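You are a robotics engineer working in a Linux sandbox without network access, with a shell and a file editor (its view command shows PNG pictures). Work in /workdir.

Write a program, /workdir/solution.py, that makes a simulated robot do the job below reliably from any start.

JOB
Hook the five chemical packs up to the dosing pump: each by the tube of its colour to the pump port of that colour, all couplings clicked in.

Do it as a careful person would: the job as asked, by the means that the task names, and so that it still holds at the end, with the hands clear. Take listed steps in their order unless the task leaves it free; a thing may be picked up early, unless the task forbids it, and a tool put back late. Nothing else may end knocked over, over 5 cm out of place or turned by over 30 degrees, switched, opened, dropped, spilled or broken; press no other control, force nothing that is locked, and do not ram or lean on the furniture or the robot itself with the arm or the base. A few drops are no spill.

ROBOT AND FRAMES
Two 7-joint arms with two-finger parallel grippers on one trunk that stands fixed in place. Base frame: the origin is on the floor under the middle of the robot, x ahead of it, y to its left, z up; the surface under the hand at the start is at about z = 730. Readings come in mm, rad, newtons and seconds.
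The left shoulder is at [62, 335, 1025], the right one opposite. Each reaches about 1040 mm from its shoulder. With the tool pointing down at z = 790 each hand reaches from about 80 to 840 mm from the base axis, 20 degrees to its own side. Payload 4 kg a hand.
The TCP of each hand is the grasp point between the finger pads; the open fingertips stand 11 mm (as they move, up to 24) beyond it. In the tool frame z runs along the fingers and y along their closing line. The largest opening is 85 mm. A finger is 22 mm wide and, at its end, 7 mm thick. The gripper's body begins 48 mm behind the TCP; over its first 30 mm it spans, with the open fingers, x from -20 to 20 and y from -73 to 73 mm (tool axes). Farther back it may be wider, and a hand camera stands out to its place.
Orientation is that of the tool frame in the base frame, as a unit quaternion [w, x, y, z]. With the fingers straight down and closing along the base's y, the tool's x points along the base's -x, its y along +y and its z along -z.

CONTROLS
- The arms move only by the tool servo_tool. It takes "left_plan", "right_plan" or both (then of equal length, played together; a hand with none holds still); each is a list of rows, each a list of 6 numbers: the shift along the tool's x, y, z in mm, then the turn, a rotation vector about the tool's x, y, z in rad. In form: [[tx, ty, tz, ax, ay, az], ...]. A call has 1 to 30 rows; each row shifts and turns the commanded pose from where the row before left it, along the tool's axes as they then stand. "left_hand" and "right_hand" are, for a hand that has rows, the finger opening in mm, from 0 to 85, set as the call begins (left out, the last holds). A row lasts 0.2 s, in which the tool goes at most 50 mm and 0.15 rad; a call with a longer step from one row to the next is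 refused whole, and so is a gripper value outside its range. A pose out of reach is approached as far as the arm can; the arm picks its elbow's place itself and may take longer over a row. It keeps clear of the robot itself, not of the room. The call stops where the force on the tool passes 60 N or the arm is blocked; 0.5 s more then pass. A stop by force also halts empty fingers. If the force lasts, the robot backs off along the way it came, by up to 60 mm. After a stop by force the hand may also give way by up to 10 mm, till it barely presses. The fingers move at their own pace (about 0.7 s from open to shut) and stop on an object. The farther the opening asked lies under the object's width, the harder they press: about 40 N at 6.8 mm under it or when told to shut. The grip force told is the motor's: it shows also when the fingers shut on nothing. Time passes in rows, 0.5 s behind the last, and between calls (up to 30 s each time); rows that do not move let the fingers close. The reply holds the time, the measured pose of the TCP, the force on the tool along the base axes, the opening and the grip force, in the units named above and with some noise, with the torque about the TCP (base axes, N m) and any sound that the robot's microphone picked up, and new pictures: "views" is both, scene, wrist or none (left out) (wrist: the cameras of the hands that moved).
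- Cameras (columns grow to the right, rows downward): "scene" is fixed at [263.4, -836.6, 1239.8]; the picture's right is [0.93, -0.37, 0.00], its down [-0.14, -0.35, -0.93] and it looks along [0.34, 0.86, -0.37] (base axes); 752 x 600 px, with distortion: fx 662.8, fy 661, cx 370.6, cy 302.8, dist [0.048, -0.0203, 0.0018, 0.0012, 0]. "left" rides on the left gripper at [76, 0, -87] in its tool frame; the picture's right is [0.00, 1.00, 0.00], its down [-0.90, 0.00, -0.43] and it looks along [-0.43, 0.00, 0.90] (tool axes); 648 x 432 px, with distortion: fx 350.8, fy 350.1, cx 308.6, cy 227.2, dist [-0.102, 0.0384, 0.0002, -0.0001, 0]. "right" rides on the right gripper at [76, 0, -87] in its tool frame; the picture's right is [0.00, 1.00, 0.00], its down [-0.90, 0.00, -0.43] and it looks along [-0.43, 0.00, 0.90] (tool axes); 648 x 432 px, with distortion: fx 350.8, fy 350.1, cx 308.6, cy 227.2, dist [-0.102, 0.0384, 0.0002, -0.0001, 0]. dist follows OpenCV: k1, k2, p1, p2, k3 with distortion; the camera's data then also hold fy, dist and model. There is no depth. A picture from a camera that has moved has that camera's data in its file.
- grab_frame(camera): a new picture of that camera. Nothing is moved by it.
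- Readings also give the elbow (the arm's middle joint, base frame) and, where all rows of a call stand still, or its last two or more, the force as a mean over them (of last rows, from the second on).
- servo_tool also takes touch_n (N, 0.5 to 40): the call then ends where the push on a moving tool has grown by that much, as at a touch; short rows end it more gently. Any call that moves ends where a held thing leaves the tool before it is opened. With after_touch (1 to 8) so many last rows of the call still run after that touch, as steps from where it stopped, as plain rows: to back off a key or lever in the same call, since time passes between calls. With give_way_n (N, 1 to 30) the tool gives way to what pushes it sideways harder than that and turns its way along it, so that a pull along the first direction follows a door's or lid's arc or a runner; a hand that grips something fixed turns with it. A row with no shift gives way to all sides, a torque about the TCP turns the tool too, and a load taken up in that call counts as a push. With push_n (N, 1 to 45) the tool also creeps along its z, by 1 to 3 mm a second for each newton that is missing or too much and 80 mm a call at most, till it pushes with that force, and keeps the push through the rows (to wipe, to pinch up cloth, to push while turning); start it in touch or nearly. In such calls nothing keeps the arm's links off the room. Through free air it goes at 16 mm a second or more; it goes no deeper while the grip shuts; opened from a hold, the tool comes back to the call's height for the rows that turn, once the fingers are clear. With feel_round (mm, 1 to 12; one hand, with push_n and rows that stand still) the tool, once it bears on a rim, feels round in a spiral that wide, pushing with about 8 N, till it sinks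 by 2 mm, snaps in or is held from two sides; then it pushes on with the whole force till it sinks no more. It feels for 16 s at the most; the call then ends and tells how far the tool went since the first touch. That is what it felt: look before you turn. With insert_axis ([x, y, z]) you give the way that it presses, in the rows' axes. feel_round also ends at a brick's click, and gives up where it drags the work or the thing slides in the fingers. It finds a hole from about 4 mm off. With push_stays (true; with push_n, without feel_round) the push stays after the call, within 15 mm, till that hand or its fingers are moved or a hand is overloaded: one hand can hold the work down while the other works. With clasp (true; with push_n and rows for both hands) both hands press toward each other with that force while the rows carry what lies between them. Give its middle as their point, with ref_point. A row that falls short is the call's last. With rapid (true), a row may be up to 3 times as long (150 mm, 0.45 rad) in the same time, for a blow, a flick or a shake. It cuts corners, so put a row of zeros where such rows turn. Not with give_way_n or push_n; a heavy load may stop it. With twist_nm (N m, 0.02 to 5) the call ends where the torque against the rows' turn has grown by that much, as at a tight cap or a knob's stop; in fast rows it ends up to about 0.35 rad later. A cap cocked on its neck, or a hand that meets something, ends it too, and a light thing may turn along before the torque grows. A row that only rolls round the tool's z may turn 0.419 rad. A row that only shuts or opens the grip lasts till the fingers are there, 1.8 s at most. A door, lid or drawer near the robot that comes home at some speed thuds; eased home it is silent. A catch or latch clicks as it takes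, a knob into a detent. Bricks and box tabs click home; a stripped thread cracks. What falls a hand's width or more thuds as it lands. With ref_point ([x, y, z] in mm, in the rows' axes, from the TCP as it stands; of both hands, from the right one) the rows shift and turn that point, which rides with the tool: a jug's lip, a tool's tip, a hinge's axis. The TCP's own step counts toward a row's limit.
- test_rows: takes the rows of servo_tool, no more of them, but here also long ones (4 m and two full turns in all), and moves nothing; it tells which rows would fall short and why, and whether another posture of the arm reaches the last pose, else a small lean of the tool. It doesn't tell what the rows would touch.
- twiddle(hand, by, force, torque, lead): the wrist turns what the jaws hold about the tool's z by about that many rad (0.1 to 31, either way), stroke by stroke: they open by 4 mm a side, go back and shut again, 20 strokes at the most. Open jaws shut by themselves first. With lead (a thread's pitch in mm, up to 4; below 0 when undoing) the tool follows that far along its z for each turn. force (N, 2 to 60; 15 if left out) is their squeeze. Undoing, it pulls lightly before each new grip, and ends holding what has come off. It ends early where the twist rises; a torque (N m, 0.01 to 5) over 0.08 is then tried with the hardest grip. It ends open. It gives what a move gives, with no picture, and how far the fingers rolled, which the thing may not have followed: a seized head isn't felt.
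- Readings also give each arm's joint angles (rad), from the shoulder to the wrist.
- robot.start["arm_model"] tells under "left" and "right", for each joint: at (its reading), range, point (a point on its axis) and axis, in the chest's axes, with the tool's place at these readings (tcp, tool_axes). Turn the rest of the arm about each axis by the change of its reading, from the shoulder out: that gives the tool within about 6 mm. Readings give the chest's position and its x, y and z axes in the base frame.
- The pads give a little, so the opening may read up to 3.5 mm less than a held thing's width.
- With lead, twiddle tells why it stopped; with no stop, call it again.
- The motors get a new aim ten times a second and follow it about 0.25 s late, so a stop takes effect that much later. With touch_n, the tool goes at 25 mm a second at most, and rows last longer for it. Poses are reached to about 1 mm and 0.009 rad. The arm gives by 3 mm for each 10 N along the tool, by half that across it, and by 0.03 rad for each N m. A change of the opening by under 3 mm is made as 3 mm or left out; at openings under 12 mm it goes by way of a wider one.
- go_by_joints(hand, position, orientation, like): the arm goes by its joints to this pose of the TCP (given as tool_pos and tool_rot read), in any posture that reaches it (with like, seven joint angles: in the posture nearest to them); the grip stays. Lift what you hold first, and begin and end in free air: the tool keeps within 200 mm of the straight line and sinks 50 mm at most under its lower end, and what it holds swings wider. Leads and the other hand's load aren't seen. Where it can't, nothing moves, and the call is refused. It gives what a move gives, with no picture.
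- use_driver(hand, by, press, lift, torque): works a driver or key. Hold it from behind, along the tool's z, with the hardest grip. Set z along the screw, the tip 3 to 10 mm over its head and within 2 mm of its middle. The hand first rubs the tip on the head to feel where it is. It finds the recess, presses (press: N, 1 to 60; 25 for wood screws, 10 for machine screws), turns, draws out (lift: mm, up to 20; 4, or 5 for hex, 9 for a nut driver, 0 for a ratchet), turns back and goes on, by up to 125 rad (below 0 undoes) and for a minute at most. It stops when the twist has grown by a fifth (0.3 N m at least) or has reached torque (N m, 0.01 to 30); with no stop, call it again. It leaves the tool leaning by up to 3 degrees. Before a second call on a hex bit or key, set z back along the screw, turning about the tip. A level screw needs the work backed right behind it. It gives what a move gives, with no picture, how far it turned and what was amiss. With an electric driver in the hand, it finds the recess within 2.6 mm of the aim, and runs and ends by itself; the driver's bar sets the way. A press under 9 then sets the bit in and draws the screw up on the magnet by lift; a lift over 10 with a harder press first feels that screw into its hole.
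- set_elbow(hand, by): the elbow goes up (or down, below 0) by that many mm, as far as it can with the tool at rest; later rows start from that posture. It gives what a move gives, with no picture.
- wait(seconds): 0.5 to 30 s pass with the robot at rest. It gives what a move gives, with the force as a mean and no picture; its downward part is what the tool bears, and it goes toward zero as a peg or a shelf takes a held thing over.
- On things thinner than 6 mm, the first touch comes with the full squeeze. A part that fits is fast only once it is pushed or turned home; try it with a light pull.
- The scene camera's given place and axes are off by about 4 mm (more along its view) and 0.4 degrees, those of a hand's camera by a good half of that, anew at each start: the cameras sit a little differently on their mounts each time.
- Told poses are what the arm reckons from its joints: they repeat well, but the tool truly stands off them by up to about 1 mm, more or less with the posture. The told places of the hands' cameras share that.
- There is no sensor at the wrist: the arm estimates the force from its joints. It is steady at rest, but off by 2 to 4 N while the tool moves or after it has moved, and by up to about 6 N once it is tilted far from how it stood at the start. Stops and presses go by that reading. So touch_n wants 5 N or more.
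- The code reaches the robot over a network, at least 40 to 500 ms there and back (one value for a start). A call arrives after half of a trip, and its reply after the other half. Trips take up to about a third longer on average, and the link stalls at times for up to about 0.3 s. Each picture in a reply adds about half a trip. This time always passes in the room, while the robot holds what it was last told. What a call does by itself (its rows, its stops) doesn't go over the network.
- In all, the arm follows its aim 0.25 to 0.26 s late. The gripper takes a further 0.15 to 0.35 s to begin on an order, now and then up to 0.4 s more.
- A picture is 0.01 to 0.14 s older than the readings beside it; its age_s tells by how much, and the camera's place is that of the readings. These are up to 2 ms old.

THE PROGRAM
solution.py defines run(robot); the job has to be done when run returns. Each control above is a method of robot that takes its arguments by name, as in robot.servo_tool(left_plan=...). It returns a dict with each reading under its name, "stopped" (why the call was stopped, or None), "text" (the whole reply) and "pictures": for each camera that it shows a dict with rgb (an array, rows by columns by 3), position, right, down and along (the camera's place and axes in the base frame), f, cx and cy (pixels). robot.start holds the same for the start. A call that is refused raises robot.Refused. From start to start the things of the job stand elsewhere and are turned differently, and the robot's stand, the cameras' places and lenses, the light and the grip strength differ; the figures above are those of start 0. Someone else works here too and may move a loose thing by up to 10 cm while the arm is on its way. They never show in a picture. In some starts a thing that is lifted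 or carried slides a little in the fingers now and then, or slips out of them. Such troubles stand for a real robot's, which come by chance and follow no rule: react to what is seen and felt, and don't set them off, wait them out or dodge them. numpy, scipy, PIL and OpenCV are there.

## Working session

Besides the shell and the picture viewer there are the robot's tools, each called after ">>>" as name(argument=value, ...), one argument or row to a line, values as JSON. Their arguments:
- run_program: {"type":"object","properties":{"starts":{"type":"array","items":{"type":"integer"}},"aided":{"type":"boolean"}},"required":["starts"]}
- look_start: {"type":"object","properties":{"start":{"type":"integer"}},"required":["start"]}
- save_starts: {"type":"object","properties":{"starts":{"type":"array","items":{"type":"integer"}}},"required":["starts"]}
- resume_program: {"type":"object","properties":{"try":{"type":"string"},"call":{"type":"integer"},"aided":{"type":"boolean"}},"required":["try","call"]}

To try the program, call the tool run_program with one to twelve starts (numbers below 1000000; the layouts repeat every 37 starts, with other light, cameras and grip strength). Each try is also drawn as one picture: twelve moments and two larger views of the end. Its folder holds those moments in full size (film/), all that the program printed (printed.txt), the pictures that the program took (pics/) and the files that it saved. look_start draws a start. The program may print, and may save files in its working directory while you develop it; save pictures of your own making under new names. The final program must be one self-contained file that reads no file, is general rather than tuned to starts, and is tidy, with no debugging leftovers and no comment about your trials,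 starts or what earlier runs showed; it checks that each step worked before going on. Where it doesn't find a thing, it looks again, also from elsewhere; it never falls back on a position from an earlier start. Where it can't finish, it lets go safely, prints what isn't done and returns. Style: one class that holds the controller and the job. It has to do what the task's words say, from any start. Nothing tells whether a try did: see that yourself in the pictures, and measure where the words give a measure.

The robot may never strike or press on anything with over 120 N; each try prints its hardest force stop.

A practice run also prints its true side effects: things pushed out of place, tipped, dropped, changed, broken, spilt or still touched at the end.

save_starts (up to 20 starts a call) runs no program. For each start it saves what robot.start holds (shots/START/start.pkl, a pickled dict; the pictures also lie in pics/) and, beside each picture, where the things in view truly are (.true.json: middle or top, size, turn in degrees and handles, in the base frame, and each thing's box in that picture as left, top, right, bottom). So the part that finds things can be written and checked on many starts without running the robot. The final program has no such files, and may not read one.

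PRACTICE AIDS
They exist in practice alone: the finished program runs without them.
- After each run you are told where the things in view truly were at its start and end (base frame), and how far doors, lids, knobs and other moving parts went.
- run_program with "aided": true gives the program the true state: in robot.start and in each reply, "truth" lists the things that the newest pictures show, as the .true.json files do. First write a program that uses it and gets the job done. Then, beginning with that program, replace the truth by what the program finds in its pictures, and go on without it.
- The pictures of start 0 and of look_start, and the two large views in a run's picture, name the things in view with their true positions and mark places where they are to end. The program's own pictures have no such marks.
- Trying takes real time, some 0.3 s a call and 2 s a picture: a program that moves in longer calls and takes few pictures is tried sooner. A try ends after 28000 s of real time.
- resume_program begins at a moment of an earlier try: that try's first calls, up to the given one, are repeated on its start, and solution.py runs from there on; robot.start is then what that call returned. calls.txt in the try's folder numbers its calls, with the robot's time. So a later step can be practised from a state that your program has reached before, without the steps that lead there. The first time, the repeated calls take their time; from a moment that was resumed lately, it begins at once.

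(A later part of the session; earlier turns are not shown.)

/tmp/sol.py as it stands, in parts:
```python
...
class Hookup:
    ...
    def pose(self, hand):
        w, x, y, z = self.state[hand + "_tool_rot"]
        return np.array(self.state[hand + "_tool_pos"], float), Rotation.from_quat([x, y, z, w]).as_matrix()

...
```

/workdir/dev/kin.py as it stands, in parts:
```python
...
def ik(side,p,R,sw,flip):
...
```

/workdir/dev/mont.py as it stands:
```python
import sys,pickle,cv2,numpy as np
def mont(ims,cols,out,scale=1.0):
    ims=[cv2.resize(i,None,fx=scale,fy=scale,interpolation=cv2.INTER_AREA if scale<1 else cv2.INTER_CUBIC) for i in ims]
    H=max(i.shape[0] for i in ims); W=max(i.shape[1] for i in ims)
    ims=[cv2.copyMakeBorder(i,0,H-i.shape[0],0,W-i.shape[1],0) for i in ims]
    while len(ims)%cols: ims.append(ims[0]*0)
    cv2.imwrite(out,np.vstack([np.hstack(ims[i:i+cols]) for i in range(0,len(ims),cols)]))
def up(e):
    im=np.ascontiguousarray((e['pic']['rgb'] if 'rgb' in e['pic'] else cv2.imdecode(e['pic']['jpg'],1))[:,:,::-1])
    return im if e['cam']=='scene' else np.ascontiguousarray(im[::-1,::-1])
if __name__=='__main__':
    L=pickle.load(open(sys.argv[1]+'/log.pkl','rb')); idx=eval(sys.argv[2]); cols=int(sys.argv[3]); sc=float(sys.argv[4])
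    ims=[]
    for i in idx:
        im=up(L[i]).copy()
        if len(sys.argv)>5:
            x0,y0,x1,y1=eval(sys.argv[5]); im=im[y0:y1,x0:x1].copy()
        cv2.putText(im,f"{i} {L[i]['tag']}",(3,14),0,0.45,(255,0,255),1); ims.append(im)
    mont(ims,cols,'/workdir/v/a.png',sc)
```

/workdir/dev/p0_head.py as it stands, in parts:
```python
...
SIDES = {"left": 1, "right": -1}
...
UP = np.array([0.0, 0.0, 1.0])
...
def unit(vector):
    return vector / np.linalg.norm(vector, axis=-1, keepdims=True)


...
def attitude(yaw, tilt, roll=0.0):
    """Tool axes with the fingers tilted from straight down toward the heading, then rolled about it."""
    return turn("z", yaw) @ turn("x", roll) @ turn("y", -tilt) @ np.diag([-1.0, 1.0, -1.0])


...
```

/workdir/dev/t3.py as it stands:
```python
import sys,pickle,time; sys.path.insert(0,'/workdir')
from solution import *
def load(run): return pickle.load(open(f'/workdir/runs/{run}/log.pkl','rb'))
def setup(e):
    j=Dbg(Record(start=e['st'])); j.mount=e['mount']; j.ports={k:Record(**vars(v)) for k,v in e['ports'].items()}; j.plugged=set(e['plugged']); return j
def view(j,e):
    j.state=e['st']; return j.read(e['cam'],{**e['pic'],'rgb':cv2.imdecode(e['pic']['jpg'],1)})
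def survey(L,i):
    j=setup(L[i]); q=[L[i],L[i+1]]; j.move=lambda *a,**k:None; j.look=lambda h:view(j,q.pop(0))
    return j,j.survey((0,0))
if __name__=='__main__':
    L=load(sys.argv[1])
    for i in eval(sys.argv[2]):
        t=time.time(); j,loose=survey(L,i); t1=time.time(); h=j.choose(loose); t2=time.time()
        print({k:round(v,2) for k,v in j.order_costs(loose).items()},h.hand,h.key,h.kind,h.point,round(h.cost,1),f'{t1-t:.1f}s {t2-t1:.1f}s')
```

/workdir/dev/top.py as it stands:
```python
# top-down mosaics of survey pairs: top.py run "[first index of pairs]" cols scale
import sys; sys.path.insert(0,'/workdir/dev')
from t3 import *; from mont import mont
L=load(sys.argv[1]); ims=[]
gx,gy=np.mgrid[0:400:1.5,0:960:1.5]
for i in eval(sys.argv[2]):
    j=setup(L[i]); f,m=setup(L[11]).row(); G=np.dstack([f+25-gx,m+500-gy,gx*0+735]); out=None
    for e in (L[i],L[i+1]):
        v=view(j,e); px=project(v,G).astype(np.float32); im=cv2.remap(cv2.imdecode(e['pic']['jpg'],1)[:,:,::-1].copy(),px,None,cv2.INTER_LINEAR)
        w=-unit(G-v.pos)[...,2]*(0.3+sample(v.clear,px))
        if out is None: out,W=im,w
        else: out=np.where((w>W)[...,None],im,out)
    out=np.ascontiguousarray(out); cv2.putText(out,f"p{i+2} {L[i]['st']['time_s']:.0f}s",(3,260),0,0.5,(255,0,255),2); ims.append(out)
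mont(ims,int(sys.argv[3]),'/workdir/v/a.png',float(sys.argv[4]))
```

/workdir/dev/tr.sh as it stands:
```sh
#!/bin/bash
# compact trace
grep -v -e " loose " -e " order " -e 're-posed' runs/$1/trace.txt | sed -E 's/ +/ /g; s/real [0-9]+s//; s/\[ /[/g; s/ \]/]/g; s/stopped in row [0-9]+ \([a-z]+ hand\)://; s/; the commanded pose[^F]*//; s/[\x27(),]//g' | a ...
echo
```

```bash
cd /workdir; grep -n "fell short" -B3 runs/017_start1/trace.txt | head -8 | cut -c1-220; for s in 6 7; do grep "fell short" -B4 runs/017_start$s/trace.txt | head -6 | cut -c1-200; done; python3 - <<'EOF'
import pickle,numpy as np
np.set_printoptions(precision=2,suppress=True,linewidth=200)
for s in (1,6,7,8):
    L=pickle.load(open(f'/workdir/runs/017_start{s}/log.pkl','rb'))
    for e in L[-3:]:
        print(s,e['cam'],e['tag'],e['st']['time_s'],*[(np.round(e['st'][h+'_tool_pos']),np.array(e['st'][h+'_joint angles'])) for h in ('left','right')])
S=pickle.load(open('/workdir/shots/0/start.pkl','rb'))
print([j['range'] for j in S['arm_model']['left']['joints']] if 'joints' in S['arm_model']['left'] else S['arm_model']['left'])
EOF
tail -25 runs/017_start1/calls.txt | tr '\n' ';'; cat dev/kin.py
```

```text
8-[81s p13]   take tilted d1 t24 yaw12 o28.0 cost 0.0 [ 633.9 -162.3  737.8]
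9-[89s p15]   held w14.7 lean 23.9 pitch 1.9 score 1.43 [ 635.5 -161.5  737.7] [-2.7 -0.  24.2]
10-[89s p15]   hang bend 1.0 side 1.0 yaw 0 spot [512.  -67.7 737.5]
11:Trying again: the arm fell short
12:Trying again: the arm fell short
13:Trying again: the arm fell short
14:Trying again: the arm fell short
15:Trying again: the arm fell short
[208s p31]   held w14.8 lean 23.9 pitch 3.7 score 1.32 [ 644.1 -246.4  738.1] [-2.7 -0.  23.7]
[208s p31]   hang bend 1.0 side 1.0 yaw 0 spot [517.2 108.  737.5]
[245s p33]   hole True [-0.   0.1  0. ] [686.1  -0.2 775. ] 1.5
[251s p33]   PUSH (0, 0, 28) True snap pre [-15.5  -0.4   0. ] end [ 1.6  0.4 -1.1]
Trying again: the arm fell short
Trying again: the arm fell short
[521s p71]   held w14.8 lean 24.4 pitch 1.4 score 1.46 [584.7 359.4 737.6] [-2.5  0.  23.7]
[521s p71]   hang bend -1.0 side -1.0 yaw -15 spot [ 567.4 -108.6  737.5]
[562s p73]   hole True [0.  0.2 0. ] [685.6 169.6 775. ] -0.2
[569s p73]   PUSH (0, 0, 28) True snap pre [-15.7   0.1  -0.2] end [ 1.8  0.2 -0.9]
Trying again: the arm fell short
Trying again: the arm fell short
1 right look_closer 80.6 (array([ 429.,  480., 1080.]), array([-1.46,  0.36, -1.39,  1.63, -2.79, -1.28,  0.04])) (array([ 613., -161.,  895.]), array([-0.17,  0.87, -0.98,  1.42, -2.26, -1.13, -0.93]))
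1 right take 83.2 (array([ 429.,  480., 1080.]), array([-1.46,  0.36, -1.39,  1.63, -2.79, -1.28,  0.04])) (array([ 608., -169.,  794.]), array([-0.17,  0.88, -0.76,  1.84, -1.7 , -0.58, -1.31]))
1 right take 88.9 (array([ 429.,  480., 1080.]), array([-1.46,  0.36, -1.39,  1.63, -2.79, -1.28,  0.04])) (array([ 623., -164.,  758.]), array([-0.11,  0.95, -0.68,  1.83, -1.5 , -0.53, -1.51]))
6 right take 208.1 (array([ 430.,  480., 1080.]), array([-1.47,  0.54, -1.63,  1.63, -2.57, -1.38, -0.18])) (array([ 631., -250.,  758.]), array([-0.33,  0.93, -0.63,  1.88, -1.4 , -0.33, -1.32]))
6 right line_up 242.0 (array([ 430.,  480., 1080.]), array([-1.47,  0.54, -1.63,  1.63, -2.57, -1.38, -0.18])) (array([611., -62., 846.]), array([-2.48, -0.72, -2.92,  1.6 , -3.  , -0.48, -0.66]))
6 right line_up 244.8 (array([ 430.,  480., 1080.]), array([-1.47,  0.54, -1.63,  1.63, -2.57, -1.38, -0.18])) (array([624.,  -2., 796.]), array([-2.42, -0.87, -2.92,  1.48, -3.01, -0.46, -0.7 ]))
7 left take 521.3 (array([572., 362., 758.]), array([-0.64,  0.89, -0.69,  2.05, -1.25, -0.31, -1.32])) (array([ 430., -480., 1080.]), array([-1.48,  0.54, -1.63,  1.64, -2.57, -1.37, -0.18]))
7 left line_up 558.7 (array([613., 232., 845.]), array([-2.92, -0.6 , -3.07,  1.86, -3.04, -0.26, -0.23])) (array([ 430., -480., 1080.]), array([-1.48,  0.54, -1.63,  1.64, -2.57, -1.37, -0.18]))
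7 left line_up 561.8 (array([624., 170., 797.]), array([-2.8 , -0.74, -3.07,  1.79, -2.88, -0.22, -0.54])) (array([ 430., -480., 1080.]), array([-1.48,  0.54, -1.63,  1.64, -2.57, -1.37, -0.18]))
8 left survey 328.9 (array([ 386.,  367., 1055.]), array([-1.17,  0.43, -1.49,  1.71, -2.73, -1.46, -0.39])) (array([ 387., -274., 1054.]), array([-0.86,  0.35, -1.37,  1.7 , -2.81, -1.42, -0.56]))
8 left look_closer 335.3 (array([434., 405., 895.]), array([-1.08,  0.58, -1.21,  2.09, -2.33, -0.81, -0.59])) (array([ 430., -480., 1080.]), array([-1.48,  0.47, -1.54,  1.63, -2.66, -1.33, -0.1 ]))
8 left take 342.8 (array([450., 404., 756.]), array([-0.74,  0.89, -0.85,  2.01, -2.09, -0.75, -0.81])) (array([ 430., -480., 1080.]), array([-1.48,  0.47, -1.54,  1.63, -2.66, -1.33, -0.1 ]))
{'at': [0.44628, 0.01309, -0.06964, 1.40359, 0.00035, 1.72648, 2.62323], 'range': [[-3.05433, 3.05433], [-2.19911, 2.19911], [-3.05433, 3.05433], [0.03491, 2.53073], [-3.05433, 3.05433], [-2.04204, 2.04204], [-3.05433, 3.05433]], 'point': [[60.0, 330.0, -128.4], [62.3, 334.8, 0.0], [67.6, 339.4, 210.4], [66.9, 332.7, 420.7], [242.9, 225.6, 452.7], [333.9, 173.8, 469.0], [333.5, 173.7, 301.5]], 'axis': [[0.0, 0.0, -1.0], [0.4316, 0.902, 0.0], [0.0118, -0.0056, 0.9999], [0.4933, 0.8699, -0.0009], [0.8596, -0.4873, 0.1535], [0.4933, 0.8699, -0.0005], [-0.0016, 0.0003, -1.0]], 'slides': [False, False, False, False, False, False, False], 'tcp': [333.3, 173.7, 159.5], 'tool_axes': [[-1.0, -0.0024, 0.0016], [-0.0024, 1.0, 0.0003], [-0.0016, 0.0003, -1.0]]}
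35 83.4 s grab_frame;36 84.9 s servo_tool;37 86.8 s servo_tool;38 88.9 s servo_tool;39 89.2 s grab_frame;40 101.2 s servo_tool;41 104.3 s servo_tool;42 104.5 s grab_frame;43 110.5 s servo_tool;44 110.7 s grab_frame;45 117.6 s servo_tool;46 118.9 s servo_tool;47 121.8 s servo_tool;48 124.3 s servo_tool;49 126.2 s servo_tool;50 128.2 s servo_tool;51 129.5 s servo_tool;52 130.7 s servo_tool;53 131.8 s servo_tool;54 132.8 s servo_tool;55 133.9 s servo_tool;56 135.0 s servo_tool;57 135.9 s servo_tool;58 136.9 s servo_tool;59 138.0 s servo_tool;import sys; sys.path.insert(0,'/workdir/dev')
from base import *
def fk(m,q):
    R=np.eye(3);t=np.zeros(3);ax=[];pts=[]
    for i in range(7):
        a=np.array(m['axis'][i]);p=np.array(m['point'][i]); ax.append(R@a); pts.append(R@p+t)
        Q=Rot.from_rotvec(a/np.linalg.norm(a)*(q[i]-m['at'][i])).as_matrix()
        t=R@(p-Q@p)+t; R=R@Q
    return R@np.array(m['tcp'])+t,R@np.array(m['tool_axes']).T,ax,pts
if __name__=='__main__':
    d=pickle.load(open('/workdir/shots/3/start.pkl','rb'))
    np.set_printoptions(precision=2,suppress=True)
    for h in ('right','left'):
        p,R,ax,pts=fk(d['arm_model'][h],np.zeros(7)); print(h,p,R.tolist()); print(np.c_[np.array(ax),np.array(pts)])
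def Rz(a): return np.array([[math.cos(a),-math.sin(a),0],[math.sin(a),math.cos(a),0],[0,0,1]])
def Ry(a): return np.array([[math.cos(a),0,math.sin(a)],[0,1,0],[-math.sin(a),0,math.cos(a)]])
wrap=lambda a:(np.asarray(a)+np.pi)%(2*np.pi)-np.pi
def ik(side,p,R,sw,flip):
    S=np.array([60,335*side,1024.8]); L1,L2,L3=420.8,314.3,309.5
    W=p-L3*R[:,2]; d=np.linalg.norm(W-S)
    if d>L1+L2-1: return None
    u=(W-S)/d; up=np.array([0,0,1.])-u*u[2]; up/=np.linalg.norm(up); out=np.cross(up,u)*side
    a=(L1*L1-L2*L2+d*d)/(2*d); E=S+u*a+math.sqrt(L1*L1-a*a)*(up*math.cos(sw)+out*math.sin(sw))
    e=(E-S)/L1; f=(W-E)/L2
    a1=math.atan2(e[1],e[0]); q2=math.acos(e[2]); A=Rz(a1)@Ry(q2); g=A.T@f
    a3=math.atan2(g[1],g[0]); q4=math.acos(g[2]); A=A@Rz(a3)@Ry(q4)
    M=A.T@R@np.diag([-1,-1,1.]); a5=math.atan2(M[1,2],M[0,2]); q6=math.acos(M[2,2]); a7=math.atan2(M[2,1],-M[2,0])
    if flip: a5+=np.pi;q6=-q6;a7+=np.pi
    return wrap([-side*a1,q2,side*a3,q4,side*a5,q6,side*a7]),E,d
LIM=np.array([3.054,2.199,3.054,2.53,3.054,2.042,3.054])
```

View /workdir/runs/017_start1/film.png

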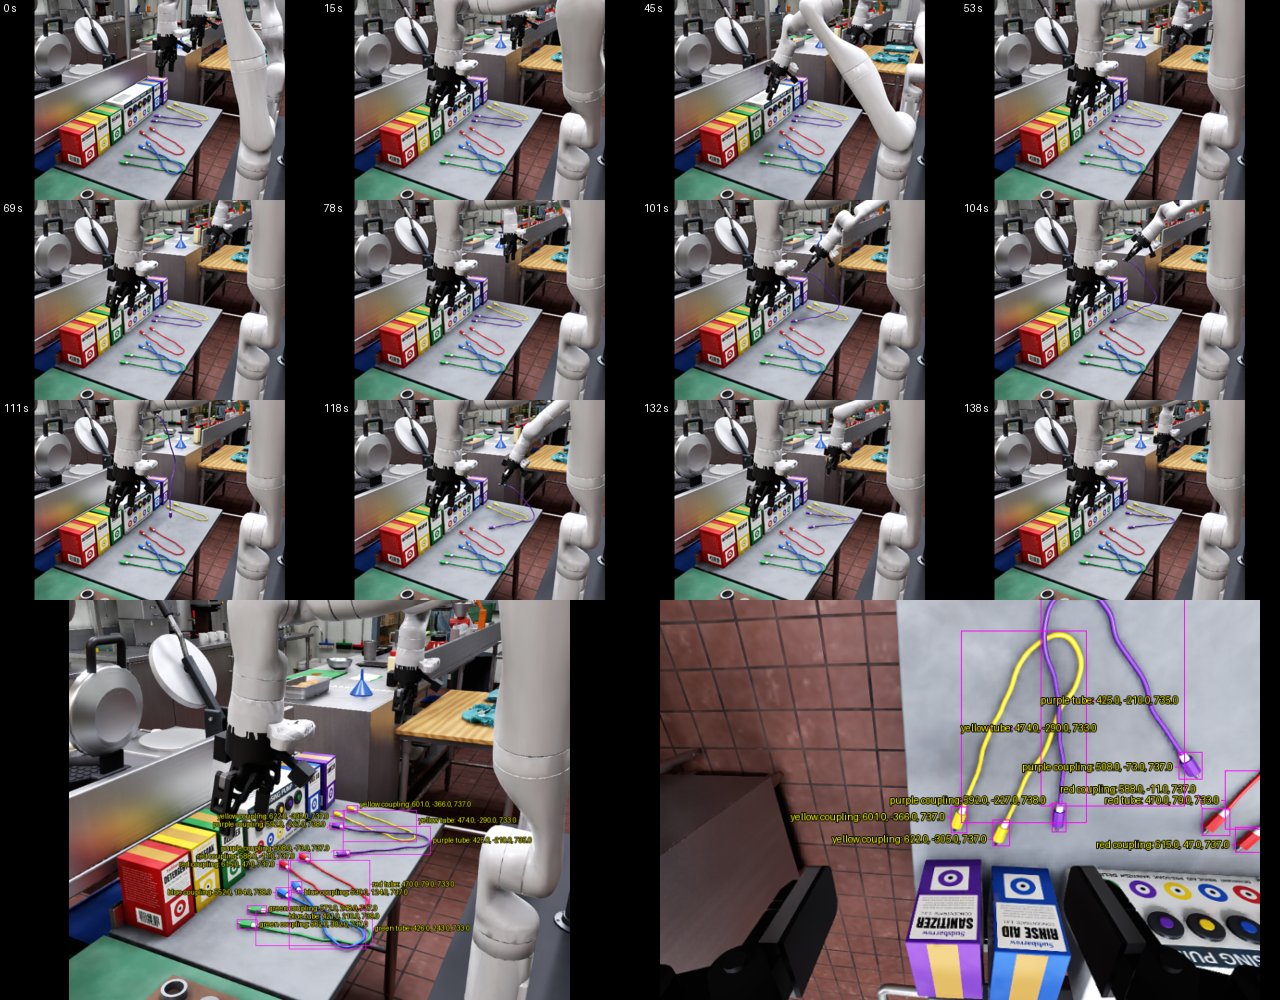

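```bash
cd /workdir; cat > dev/t5.py <<'EOF'
import sys; sys.path.insert(0,'/workdir/dev')
from kin import ik
from t3 import *
np.set_printoptions(precision=1,suppress=True,linewidth=200)
S=np.array([60,335,1025.]); E0=S+(0,0,421)
def lofty(pos,k):
    b=math.atan2(pos[1]-335,pos[0]-60); yaw=k*b
    best=min(np.radians(range(6,78,2)),key=lambda t:(lambda w:max(0,np.linalg.norm(w-S)-660)+max(0,360-np.linalg.norm(w-E0))+0.3*abs(math.degrees(t)-24))(pos-309.5*attitude(yaw,t)[:,2]))
    return yaw,best
for pos in [(450,335,1325),(560,335,1325),(700,335,1325),(450,100,1325),(600,100,1325),(700,100,1325),(500,-100,1325),(650,-150,1325),(600,500,1325),(400,335,1100),(400,100,1100),(400,-100,1100),(550,-100,1100)]:
    pos=np.array(pos,float); out=''
    for k in (0,0.6):
        yaw,t=lofty(pos,k); R=attitude(yaw,t); w=pos-309.5*R[:,2]
        out+=f' | y{math.degrees(yaw):.0f} t{math.degrees(t):.0f} d{np.linalg.norm(w-S):.0f} e{np.linalg.norm(w-E0):.0f}'
        for sw in (15,40):
            r=ik(1,pos,R,math.radians(sw),True); out+=' '+(str(r[0][[0,1,2,4,5]]) if r else 'x')
    print(pos.astype(int),out)
# observed swivel
for run in ('017_start3','017_start0'):
    L=load(run); o=[]
    for e in L:
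        h=e['cam']; sd=SIDES[h]; j=setup(e); p,R=j.pose(h); W=p-309.5*R[:,2]; Sh=S*(1,sd,1); u=unit(W-Sh); up=unit(UP-u*u[2]); ou=np.cross(up,u)*sd; E=np.array(e['st'][h+'_elbow'])-Sh
        o.append(f"{e['tag'][:2]}{math.degrees(math.atan2(E@ou,E@up)):.0f}")
    print(' '.join(o[:70]))
EOF
python3 dev/t5.py
```

```text
[ 450  335 1325]  | y0 t16 d671 e352 [-0.6  0.2 -0.9 -3.  -1.9] [-0.9  0.3 -1.5 -2.6 -2. ] | y0 t16 d671 e352 [-0.6  0.2 -0.9 -3.  -1.9] [-0.9  0.3 -1.5 -2.6 -2. ]
[ 560  335 1325]  | y0 t32 d655 e365 [-0.6  0.2 -0.8 -2.9 -1.5] [-0.9  0.3 -1.5 -2.5 -1.6] | y0 t32 d655 e365 [-0.6  0.2 -0.8 -2.9 -1.5] [-0.9  0.3 -1.5 -2.5 -1.6]
[ 700  335 1325]  | y0 t48 d652 e419 [-0.4  0.3 -0.6 -2.8 -1.1] [-0.6  0.4 -1.3 -2.4 -1.2] | y0 t48 d652 e419 [-0.4  0.3 -0.6 -2.8 -1.1] [-0.6  0.4 -1.3 -2.4 -1.2]
[ 450  100 1325]  | y-0 t30 d658 e364 [ 0.2  0.2 -0.8 -2.6 -1.7] [-0.1  0.3 -1.5 -2.2 -1.9] | y-19 t26 d663 e360 [ 0.   0.2 -0.8 -2.8 -1.7] [-0.2  0.3 -1.5 -2.5 -1.8]
[ 600  100 1325]  | y-0 t44 d659 e414 [ 0.3  0.3 -0.6 -2.5 -1.4] [-0.   0.4 -1.3 -2.1 -1.6] | y-14 t42 d656 e401 [ 0.1  0.3 -0.6 -2.7 -1.3] [-0.2  0.4 -1.3 -2.3 -1.4]
[ 700  100 1325]  | y-0 t56 d653 e453 [ 0.3  0.4 -0.5 -2.3 -1.1] [-0.   0.5 -1.2 -1.9 -1.3] | y-12 t52 d660 e447 [ 0.2  0.4 -0.5 -2.6 -1. ] [-0.1  0.5 -1.2 -2.2 -1.2]
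[ 500 -100 1325]  | y-0 t58 d660 e472 [ 0.9  0.4 -0.5 -2.  -1.5] [ 0.7  0.5 -1.1 -1.6 -1.7] | y-27 t46 d660 e423 [ 0.6  0.3 -0.6 -2.5 -1.3] [ 0.3  0.4 -1.2 -2.1 -1.4]
[ 650 -150 1325]  | y-0 t76 d678 e567 [ 0.9  0.7 -0.4 -1.7 -1.2] [ 0.7  0.7 -0.9 -1.3 -1.4] | y-24 t66 d655 e498 [ 0.6  0.5 -0.4 -2.2 -0.8] [ 0.4  0.6 -1.  -1.8 -1. ]
[ 600  500 1325]  | y0 t40 d657 e396 [-0.9  0.3 -0.6  3.1 -1.3] [-1.2  0.4 -1.3 -2.8 -1.4] | y10 t40 d651 e386 [-0.8  0.2 -0.7 -3.  -1.3] [-1.1  0.4 -1.4 -2.6 -1.4]
[ 400  335 1100]  | y0 t6 d491 e310 [-1.5  0.2 -1.7 -3.  -1.4] [-1.3  0.4 -1.9 -2.7 -1.5] | y0 t6 d491 e310 [-1.5  0.2 -1.7 -3.  -1.4] [-1.3  0.4 -1.9 -2.7 -1.5]
[ 400  100 1100]  | y-0 t12 d523 e365 [-0.2  0.2 -1.1 -2.8 -1.3] [-0.3  0.5 -1.6 -2.5 -1.5] | y-21 t10 d524 e364 [-0.2  0.2 -1.1 -2.9 -1.3] [-0.4  0.5 -1.6 -2.6 -1.5]
[ 400 -100 1100]  | y-0 t24 d603 e489 [ 0.8  0.5 -0.5 -2.5 -1.4] [ 0.5  0.6 -1.1 -2.2 -1.6] | y-31 t24 d565 e441 [ 0.6  0.3 -0.6 -2.7 -1.1] [ 0.3  0.5 -1.3 -2.3 -1.3]
[ 550 -100 1100]  | y-0 t28 d655 e560 [ 0.7  0.6 -0.4 -2.5 -1.4] [ 0.5  0.7 -0.9 -2.1 -1.5] | y-25 t24 d644 e540 [ 0.6  0.6 -0.4 -2.7 -1.2] [ 0.4  0.7 -1.  -2.3 -1.4]
vi27 vi49 vi29 vi46 vi22 vi25 vi52 vi27 vi47 vi26 su36 su44 lo41 ta20 ta20 li20 li9 su17 su35 lo18 ta20 ta16 li2 li-1 su12 su36 lo33 ta24 ta26 li41 li38 li37 li40 li39 su45 su44 lo37 ta23 ta24 li32 li30 su40 su44 lo45 ta45 ta43 li35 li35 su44 su39 lo37 ta22 ta25 li31 li29 li28 li27 su37 su44 lo44 ta39 ta38 li35 li32 li30 li37 li29 su40 su36 lo37
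vi32 vi53 vi33 vi51 vi25 vi31 vi57 vi32 vi51 vi26 su42 su40 lo41 ta42 ta38 li28 li27 su38 su42 lo31 ta43 su37 su41 lo30 ta48 su37 su41 lo34 ta45 ta44 li26 li26 su35 su40 lo39 ta47 ta42 li5 li3 su18 su35 lo26 ta10 ta8 li25 li23 li24 li26 li26 li26 li26 li26 su33 su29 lo36 ta9 ta-4 li23 li23 li23 li24 su34 su35 lo39 ta41 ta40 li22 li18 su30 su35
```

```bash
cd /workdir; grep order runs/017_start9/trace.txt | head -7 | cut -c1-150; python3 dev/top.py 017_start9 "[10,24,38,52,66,76,86,107]" 2 1.0
```

```text
[83s p12]   order r26 y13 g16 b14 p11 under r<p2.0
[156s p19]   order r35 y19 g23 b21 p32 under r<y1.7 r<p1.4 y<r0.8 p<y2.0
[198s p26]   order r22 g11 b8 p5 under r<p2.0
[267s p33]   order r21 g16 b13 p13 under r<p1.8 p<r0.9
[303s p40]   order r6 g9 b6 under 
[369s p47]   order r3 g4 b6 under 
[408s p54]   order r3 g2 under 
```

View /workdir/v/a.png

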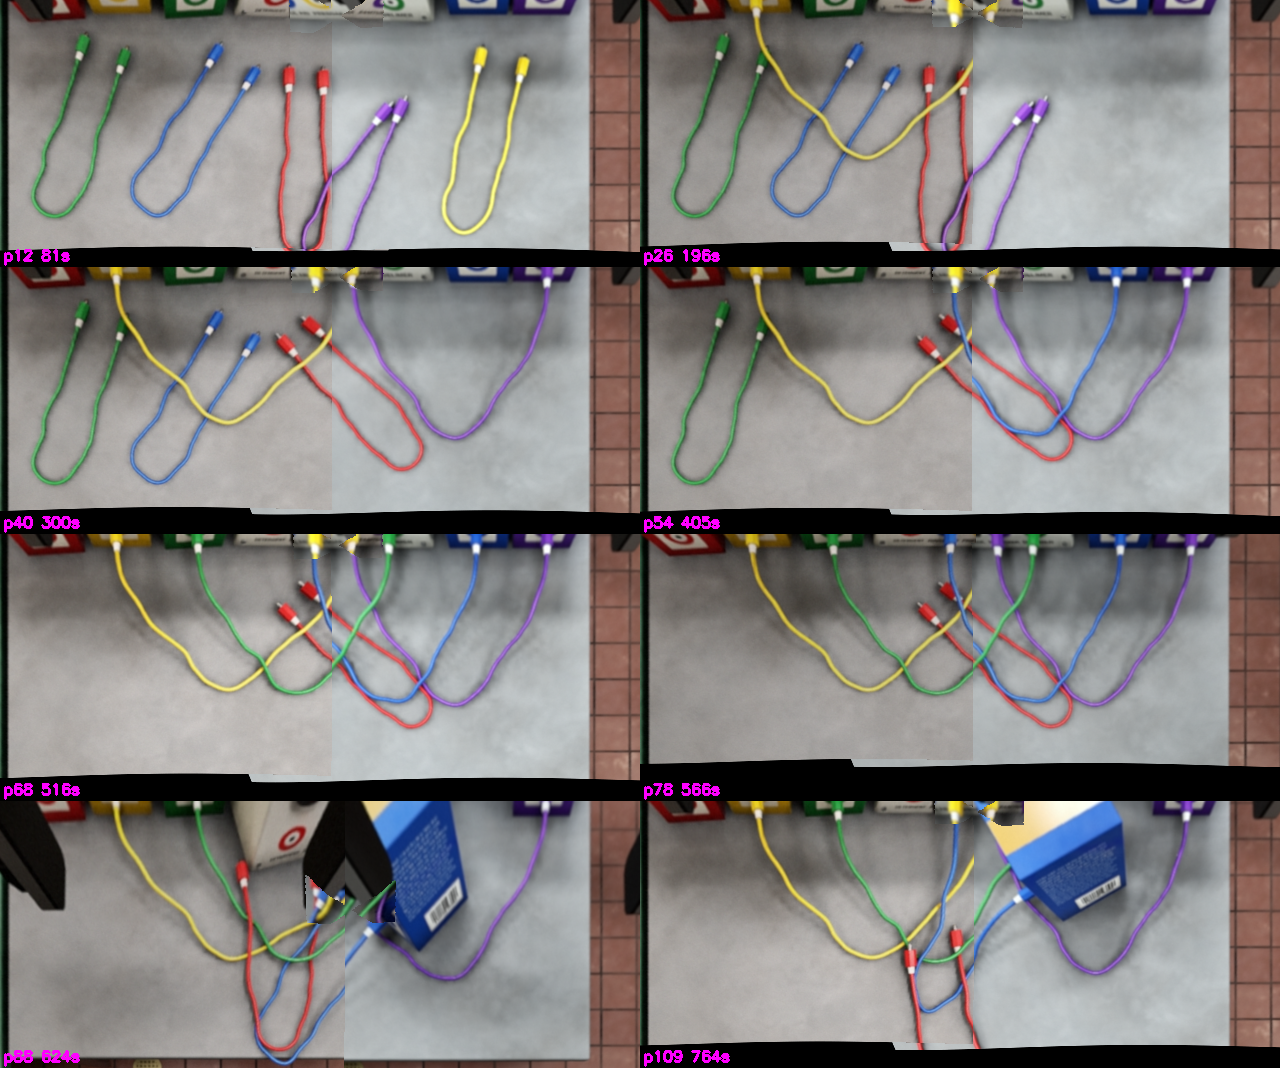

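```bash
cd /workdir; python3 dev/mont.py runs/017_start9 "[68,69,70,78,79,80]" 3 0.9; sed -n '/p78\]/,/p88\]/p' runs/017_start9/trace.txt | cut -c1-200 | grep -v order; python3 - <<'EOF'
import sys; sys.path.insert(0,'/workdir/dev')
from mont import *
ims=[]
for run,k in (('017_start8',[-2,-1]),('017_start0',[]),):
    S=pickle.load(open(f'/workdir/runs/{run}/shots.pkl','rb')); print(run,[e['tag'] for e in S])
EOF
```

```text
[568s p78] loose r(587,17,43) r(617,-13,49) missing 2
[568s p78] ADV left ('red', 'pump') tube [617.5 -13.3 737.5] cost 6.6 real 1073s
[574s p79]   take tube d0 t0 yaw56 o11.6 cost 7.4 [ 526.3 -139.2  734.5]
[583s p80]   held w5.2 lean -0.1 pitch 0.2 score 1.31 [618.8 -15.2 737.5] [-153.9   -0.    18. ]
[583s p80]   hang bend 1.0 side 1.0 yaw 0 spot [537.2 327.4 737.5]
[594s p80]    touch 8.0 short [ 10.4   5.5 -62.5] F [2.0, 1.1, -3.8]
[599s p80]    servo left None pop F [-3.2 -0.7  1.8] w 3.5 [440.4  66.4 789.8]
Trying again: the tube is caught
[627s p88] loose r(597,85,9) b(518,-120,-47) missing 3
017_start8 ['p15 mid', 'p15 hang', 'p29 mid', 'p29 hang', 'p47 mid', 'p47 hang']
017_start0 ['p15 mid', 'p15 hang', 'p37 mid', 'p37 hang', 'p66 mid', 'p66 hang', 'p80 mid', 'p80 hang', 'p95 mid', 'p95 hang', 'p99 mid', 'p99 hang', 'p104 mid', 'p104 hang']
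```

View /workdir/v/a.png

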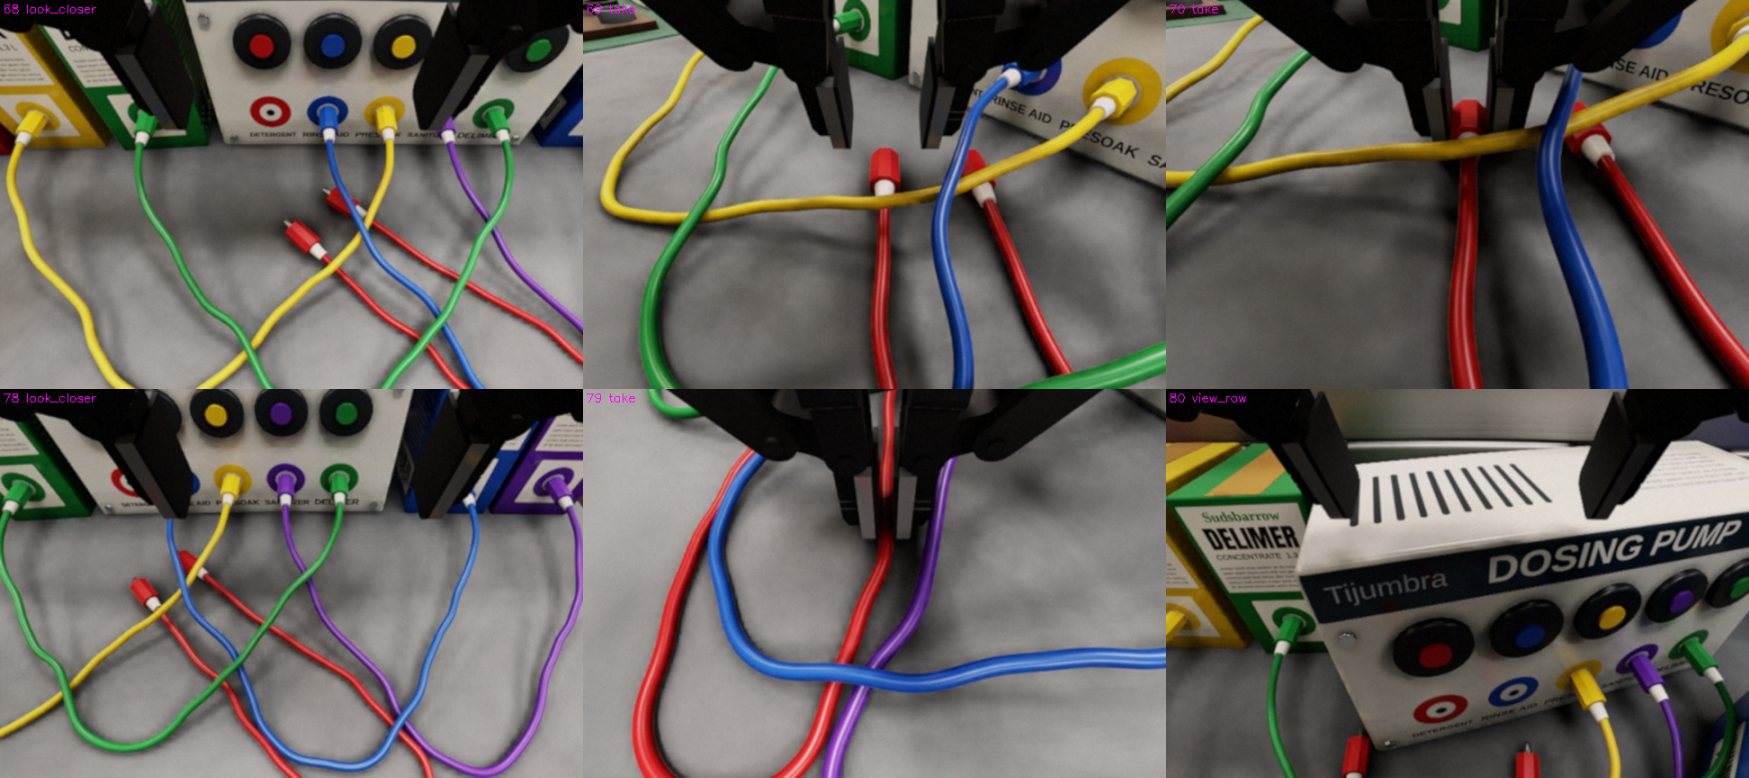

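```bash
cd /workdir; grep "touch 8" runs/017_start*/trace.txt | cut -c1-150; for s in 0 4; do echo "== $s"; dev/tr.sh 017_start$s | tail -n +2 | sed 's/take tilted d1//; s/ tilted//' | cut -c1-260; done; python3 dev/mont.py runs/017_start8 "[40,41,42,45,46]" 3 0.8
```

```text
runs/017_start4/trace.txt:[449s p50]    touch 8.0 short [   8.7    5.7 -185.9] F [7.4, -0.2, -2.7]
runs/017_start8/trace.txt:[316s p43]    touch 8.0 short [   8.     7.2 -225.7] F [2.4, 2.0, -3.3]
runs/017_start9/trace.txt:[594s p80]    touch 8.0 short [ 10.4   5.5 -62.5] F [2.0, 1.1, -3.8]
== 0
[73s p12] L red pack [685 42] c0.1 | y-34 o28 c0.1 w14 p2.8|hang bend -1.0 side -1.0 yaw 0 spot [641 167 737]| PUSH 0 0 28 ok
[138s p19] L red pump tube [611 165] c4.7 |take tube d0 y-37 o19 c4.6 w4.3 p-2.0|servo left None thud w 85 [542 186 1053]
[166s p23] L red pump tube [558 60] c4.4 |take tube d0 y-64 o19 c4.4 w4.3 p0.2|servo left None thud w 84 [541 186 1055]
[198s p27] L red pump [635 75] c0.2 | y-50 o28 c0.2 w14 p-5.7|PUSH 0 0 28 ok
[235s p34] R purple pump [640 -99] c0.7 | y46 o28 c0.2 w14 p4.3|hang bend -1.0 side -1.0 yaw 0 spot [485 -363 737]| PUSH 0 0 28 ok
[301s p41] R purple pack [518 -283] c0.3 | y-92 o28 c0.3 w16 p3.5|PUSH 0 0 28 False snap end [9. -3. -2.7]| PUSH 0 2 35 False snap end [-7.1 -0.3 0.4]| PUSH 0 -2.5 35 False snap end [-3. 1.3 -4.4]| PUSH 0 4 35 False snap end [2.9 0.7 -6.7]|touch 6.0 [-3.6 -0.1
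[390s p54] R purple pack [633 -374] c0.8 | y-34 o28 c0.3 w14 p3.9|PUSH 0 0 28 False snap end [-7.9 1.5 1.6]| PUSH 0 2 35 ok
[438s p63] R green pump [651 254] c0.1 | y35 o28 c0.1 w14 p2.3|hang bend 1.0 side 1.0 yaw 0 spot [626 7.9 737]| PUSH 0 0 28 ok
[507s p70] L green pack [636 24] c0.1 | y39 o28 c0.1 w14 p2.2|PUSH 0 0 28 ok
[544s p77] R yellow pump [639 -311] c0.3 | y-77 o28 c0.3 w14 p5.5|hang bend -1.0 side 1.0 yaw 45 spot [637 226 737]| PUSH 0 0 28 False snap end [-5.3 2.2 1.7]| PUSH 0 2 35 ok
[627s p86] L yellow pack [631 227] c0.2 | y41 o28 c0.1 w14 p-2.1|PUSH 0 0 28 ok
[659s p93] R blue pack tube [617 99] c5.1 |take tube d0 y38 o19 c5.2 w4.8 p0.0|hang bend 1.0 side 1.0 yaw 0 spot [627 6. 737]|servo right  the held thing L the toolF [-0.5 1.1 -0.6] w 0.0 [474 -44 917] |FAIL:  the held thing left the tool
[705s p97] R blue pack tube [684 -21] c4.5 |take tube d0 y7 o19 c4.6 w4.1 p-3.9|hang bend 1.0 side 1.0 yaw 0 spot [468 105 737]
[762s p101] R blue pack [460 45] c0.3 | y8 o28 c0.0 w14 p0.6|hang bend 1.0 side 1.0 yaw 0 spot [628 -44 737]| PUSH 0 0 28 ok
[825s p108] R blue pump [664 -9.1] c0.3 | y44 o28 c0.2 w15 p-1.8|PUSH 0 0 28 True snap end [-2.7 1.5 1.1]|END 10 
== 4
[80s p12] R purple pack [637 -301] c0.1 | y-30 o28 c0.1 w14 p1.9|hang bend 1.0 side 1.0 yaw 0 spot [630 -373 737]| PUSH 0 0 28 ok
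[159s p19] R purple pump [648 -343] c0.1 | y24 o28 c0.1 w14 p1.3|PUSH 0 0 28 ok
[203s p26] R blue pack [643 53] c0.1  |FAIL: the arm fell
[220s p28] L blue pump [622 111] c0.1 |take tilted d0 y34 o28 c3.1 w14 p1.9|hang bend -1.0 side -1.0 yaw -15 spot [494 -174 737]
[298s p33] R red pump [609 -86] c0.2 | y50 o28 c0.2 w15 p6.1|hang bend 1.0 side 1.0 yaw 15 spot [553 155 737]| PUSH 0 0 28 ok
[379s p40] L red pack [584 104] c0.3 | y88 o28 c0.3 w14 p0.7|PUSH 0 0 28 ok
[424s p47] R yellow pump [572 -311] c0.3 | y14 o28 c0.4 w14 p2.1|hang bend 1.0 side 1.0 yaw 15 spot [497 146 737]|touch 8.0 [8.7 5.7 -185] |FAIL: the tube is caught
[465s p52] R yellow pump [646 -231] c0.4 | y16 o20 c1.2 w14 p2.6|hang bend 1.0 side 1.0 yaw 15 spot [497 146 737]| PUSH 0 0 28 ok
[545s p59] L yellow pack [517 114] c0.3 | y76 o28 c0.3 w14 p1.0|PUSH 0 0 28 ok
[589s p66] R blue pack [492 -199] c0.2 | y-61 o28 c0.2 w14 p1.2|hang bend 1.0 side 1.0 yaw 0 spot [607 -133 737]| PUSH 0 0 28 ok
[664s p73] R blue pump [603 -138] c0.1 | y43 o28 c0.2 w14 p1.9|PUSH 0 0 28 ok
[707s p80] L green pack tube [688 256] c4.5 | y-29 o28 c0.6|servo left None None w 15 [675 264 760] w15 p1.8|hang bend -1.0 side -1.0 yaw -30 spot [617 -203 737]| PUSH 0 0 28 ok
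[785s p87] R green pump [618 -248] c0.2 | y-63 o28 c0.2 w15 p-10|PUSH 0 0 28 True snap end [-0.4 -0.6 1.1]|END 10 
```

View /workdir/v/a.png

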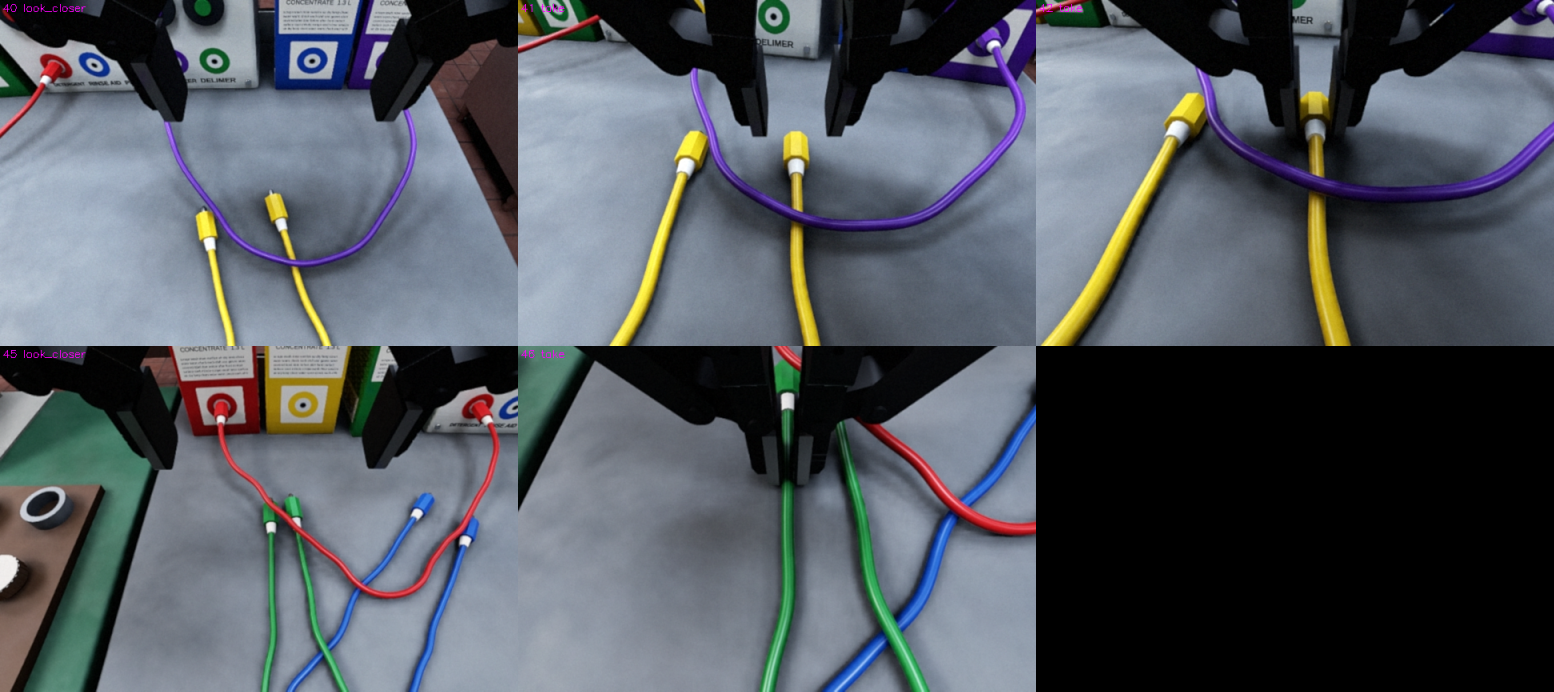

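```bash
cd /workdir; cat dev/inhand.py; python3 dev/inhand.py runs/017_start0 200 | cut -c1-150; grep mount runs/017_start*/trace.txt | cut -c6-100
```

```text
import sys,pickle; sys.path.insert(0,'/workdir')
from solution import *
L=pickle.load(open(sys.argv[1]+'/log.pkl','rb'))
def things(e): 
    t=e['truth']; return t['things'] if isinstance(t,dict) else t
for i,e in enumerate(L[:int(sys.argv[2])]):
    h=e['hold']
    if not h or e['tag']!='line_up' or (i+1<len(L) and L[i+1]['tag']=='line_up'): continue
    j=Hookup(Record(start=e['st'])); p,R=j.pose(e['cam']); c=p+R@h['centre']
    T=[t for t in things(e) if 'coupling' in t['name']]
    t=min(T,key=lambda t:np.linalg.norm(t['centre']-c))
    print(i,h['key'],'err',t['centre']-c,'yaw',t.get('yaw'),'tilt',t.get('tilt'),t.get('foot_top_z'),'est pitch',round(math.degrees(h['coupling']['pitch']),1), {k:v for k,v in t.items() if k not in('name','centre','size','yaw','tilt','foot_top_z','box')})
16 ('red', 'pack') err [ 0.5 -0.2 -0.5] yaw 91.0 tilt 90 [767.0, 782.0] est pitch 2.8 {}
31 ('red', 'pump') err [ 2.6  0.2 -1.9] yaw 90.0 tilt 92 [764.0, 781.0] est pitch -5.7 {}
38 ('purple', 'pump') err [-0.3  0.5 -0.1] yaw -90.0 tilt 86 [765.0, 783.0] est pitch 4.3 {}
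51 ('purple', 'pack') err [-2.7 -0.1  2.2] yaw -172.0 tilt 102 [765.0, 789.0] est pitch 3.5 {}
60 ('purple', 'pack') err [-1.3 -0.1 -0.7] yaw 86.0 tilt 87 [764.0, 787.0] est pitch 3.9 {}
67 ('green', 'pump') err [ 0.7 -0.2 -0.2] yaw 89.0 tilt 91 [766.0, 782.0] est pitch 2.3 {}
74 ('green', 'pack') err [-1.4  0.5 -0.9] yaw 90.0 tilt 88 [767.0, 784.0] est pitch 2.2 {}
83 ('yellow', 'pump') err [-1.7  0.3 -0.9] yaw 86.0 tilt 86 [765.0, 783.0] est pitch 5.5 {}
90 ('yellow', 'pack') err [-2.   0.1  0.2] yaw -88.0 tilt 90 [765.0, 786.0] est pitch -2.1 {}
105 ('blue', 'pack') err [-0.9 -0.5 -0. ] yaw -92.0 tilt 90 [767.0, 782.0] est pitch 0.6 {}
112 ('blue', 'pump') err [ 1.3  0.7 -2. ] yaw -86.0 tilt 89 [762.0, 783.0] est pitch -1.8 {}
017_start0/trace.txt:[50s p5] mount left [-3.7 -0.3  0.4] [-2.1  0.8  1. ] 9
017_start0/trace.txt:[65s p10] mount right [-2.9 -1.8 -0.8] [-3.3  0.2 -2.6] 10
017_start1/trace.txt:[50s p5] mount left [-2.9  0.5 -3. ] [ 1.3 -1.   1.3] 9
017_start1/trace.txt:[66s p10] mount right [-0.7 -1.   4.2] [ 0.3  0.9 -0.7] 10
017_start3/trace.txt:[49s p5] mount left [-2.8  0.7 -2.1] [-0.9  2.4  0.6] 9
017_start3/trace.txt:[67s p10] mount right [ 0.1 -1.8 -0.3] [-2.9  0.3  0.5] 10
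017_start4/trace.txt:[52s p5] mount left [-0.3 -1.2 -3.2] [-1.4 -0.2 -0.5] 9
017_start4/trace.txt:[70s p10] mount right [ 0.9 -2.1  2.6] [-1.3  0.3  0.1] 10
017_start6/trace.txt:[51s p5] mount left [-0.4 -1.8 -3.3] [-2.1  4.   1.4] 9
017_start6/trace.txt:[66s p10] mount right [-0.4  0.2  6.9] [-2.4 -1.5  0.2] 10
017_start7/trace.txt:[46s p5] mount left [-4.6  0.9  0.8] [ 0.9  4.1 -0.2] 9
017_start7/trace.txt:[61s p10] mount right [ 0.5 -0.7 -5.4] [ 1.9  0.4 -0.4] 10
017_start8/trace.txt:[52s p5] mount left [-0.2 -1.  -3.9] [-3.4  2.4  1.6] 8
017_start8/trace.txt:[69s p10] mount right [ 2.   4.2 -3.1] [-0.8  0.2  1.2] 10
017_start9/trace.txt:[60s p5] mount left [-0.2  0.5  3.1] [ 2.5 -3.2 -0.9] 8
017_start9/trace.txt:[76s p10] mount right [0.7 1.2 0.7] [-1.5 -0.4 -0.5] 10
```

```bash
cd /workdir; python3 dev/mont.py runs/017_start0 "[42,43,45,47,49,51,56,58,60,79,81,83]" 6 1.6 "(250,70,430,280)"; sed -n '/p41\] ADV/,/p63\] ADV/p' runs/017_start0/trace.txt | cut -c1-130 | grep -v -e order -e loose
```

```text
[301s p41] ADV right ('purple', 'pack') tilted [ 518.8 -283.2  737.5] cost 0.3 real 656s
[308s p42]   take tilted d1 t24 yaw-92 o28.0 cost 0.3 [ 520.2 -281.3  737.6]
[318s p44]   held w16.0 lean 24.3 pitch 3.5 score 1.14 [ 518.1 -283.5  738.5] [-2.3  0.  23.4]
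[326s p46]   hole True [0.1 0.9 0. ] [ 726.7 -374.4  775. ] -4.6
[335s p46]   PUSH (0, 0, 28) False snap pre [-15.3   0.3   0.2] end [ 9.  -3.  -2.7]
[341s p48]   hole True [0.  1.7 0. ] [ 738.2 -379.9  775. ] -1.3
[349s p48]   PUSH (0, 2, 35) False snap pre [-14.6  -0.5   1.8] end [-7.1 -0.3  0.4]
[354s p50]   hole True [0.  1.3 0. ] [ 738.2 -379.9  775. ] -1.1
[363s p50]   PUSH (0, -2.5, 35) False snap pre [-14.5  -0.9  -1.6] end [-3.   1.3 -4.4]
[368s p52]   hole True [0.  1.3 0. ] [ 737.4 -379.9  775. ] -1.1
[377s p52]   PUSH (0, 4, 35) False snap pre [-15.3   0.1   4. ] end [ 2.9  0.7 -6.7]
[382s p52]    touch 6.0 short [-3.6 -0.1 10.5] F [-0.4, 0.3, 3.5]
Trying again: the coupling does not go in
[390s p54] ADV right ('purple', 'pack') tilted [ 633.3 -374.3  737.5] cost 0.8 real 844s
[395s p55]   take tilted d1 t24 yaw-34 o28.0 cost 0.3 [ 631.6 -372.5  737.6]
[403s p57]   held w14.8 lean 24.1 pitch 3.9 score 1.36 [ 632.6 -374.7  738.1] [-3.3 -0.  22.7]
[409s p59]   hole True [0. 1. 0.] [ 737.9 -379.9  775. ] -0.9
[418s p59]   PUSH (0, 0, 28) False snap pre [-14.4   0.8  -0.3] end [-7.9  1.5  1.6]
[423s p61]   hole True [0.  1.3 0. ] [ 738.  -379.9  775. ] -0.8
[430s p61]   PUSH (0, 2, 35) True snap pre [-14.8  -0.7   1.7] end [1.8 1.2 0.2]
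[438s p63] ADV right ('green', 'pump') tilted [651.4 254.3 737.5] cost 0.1 real 922s
```

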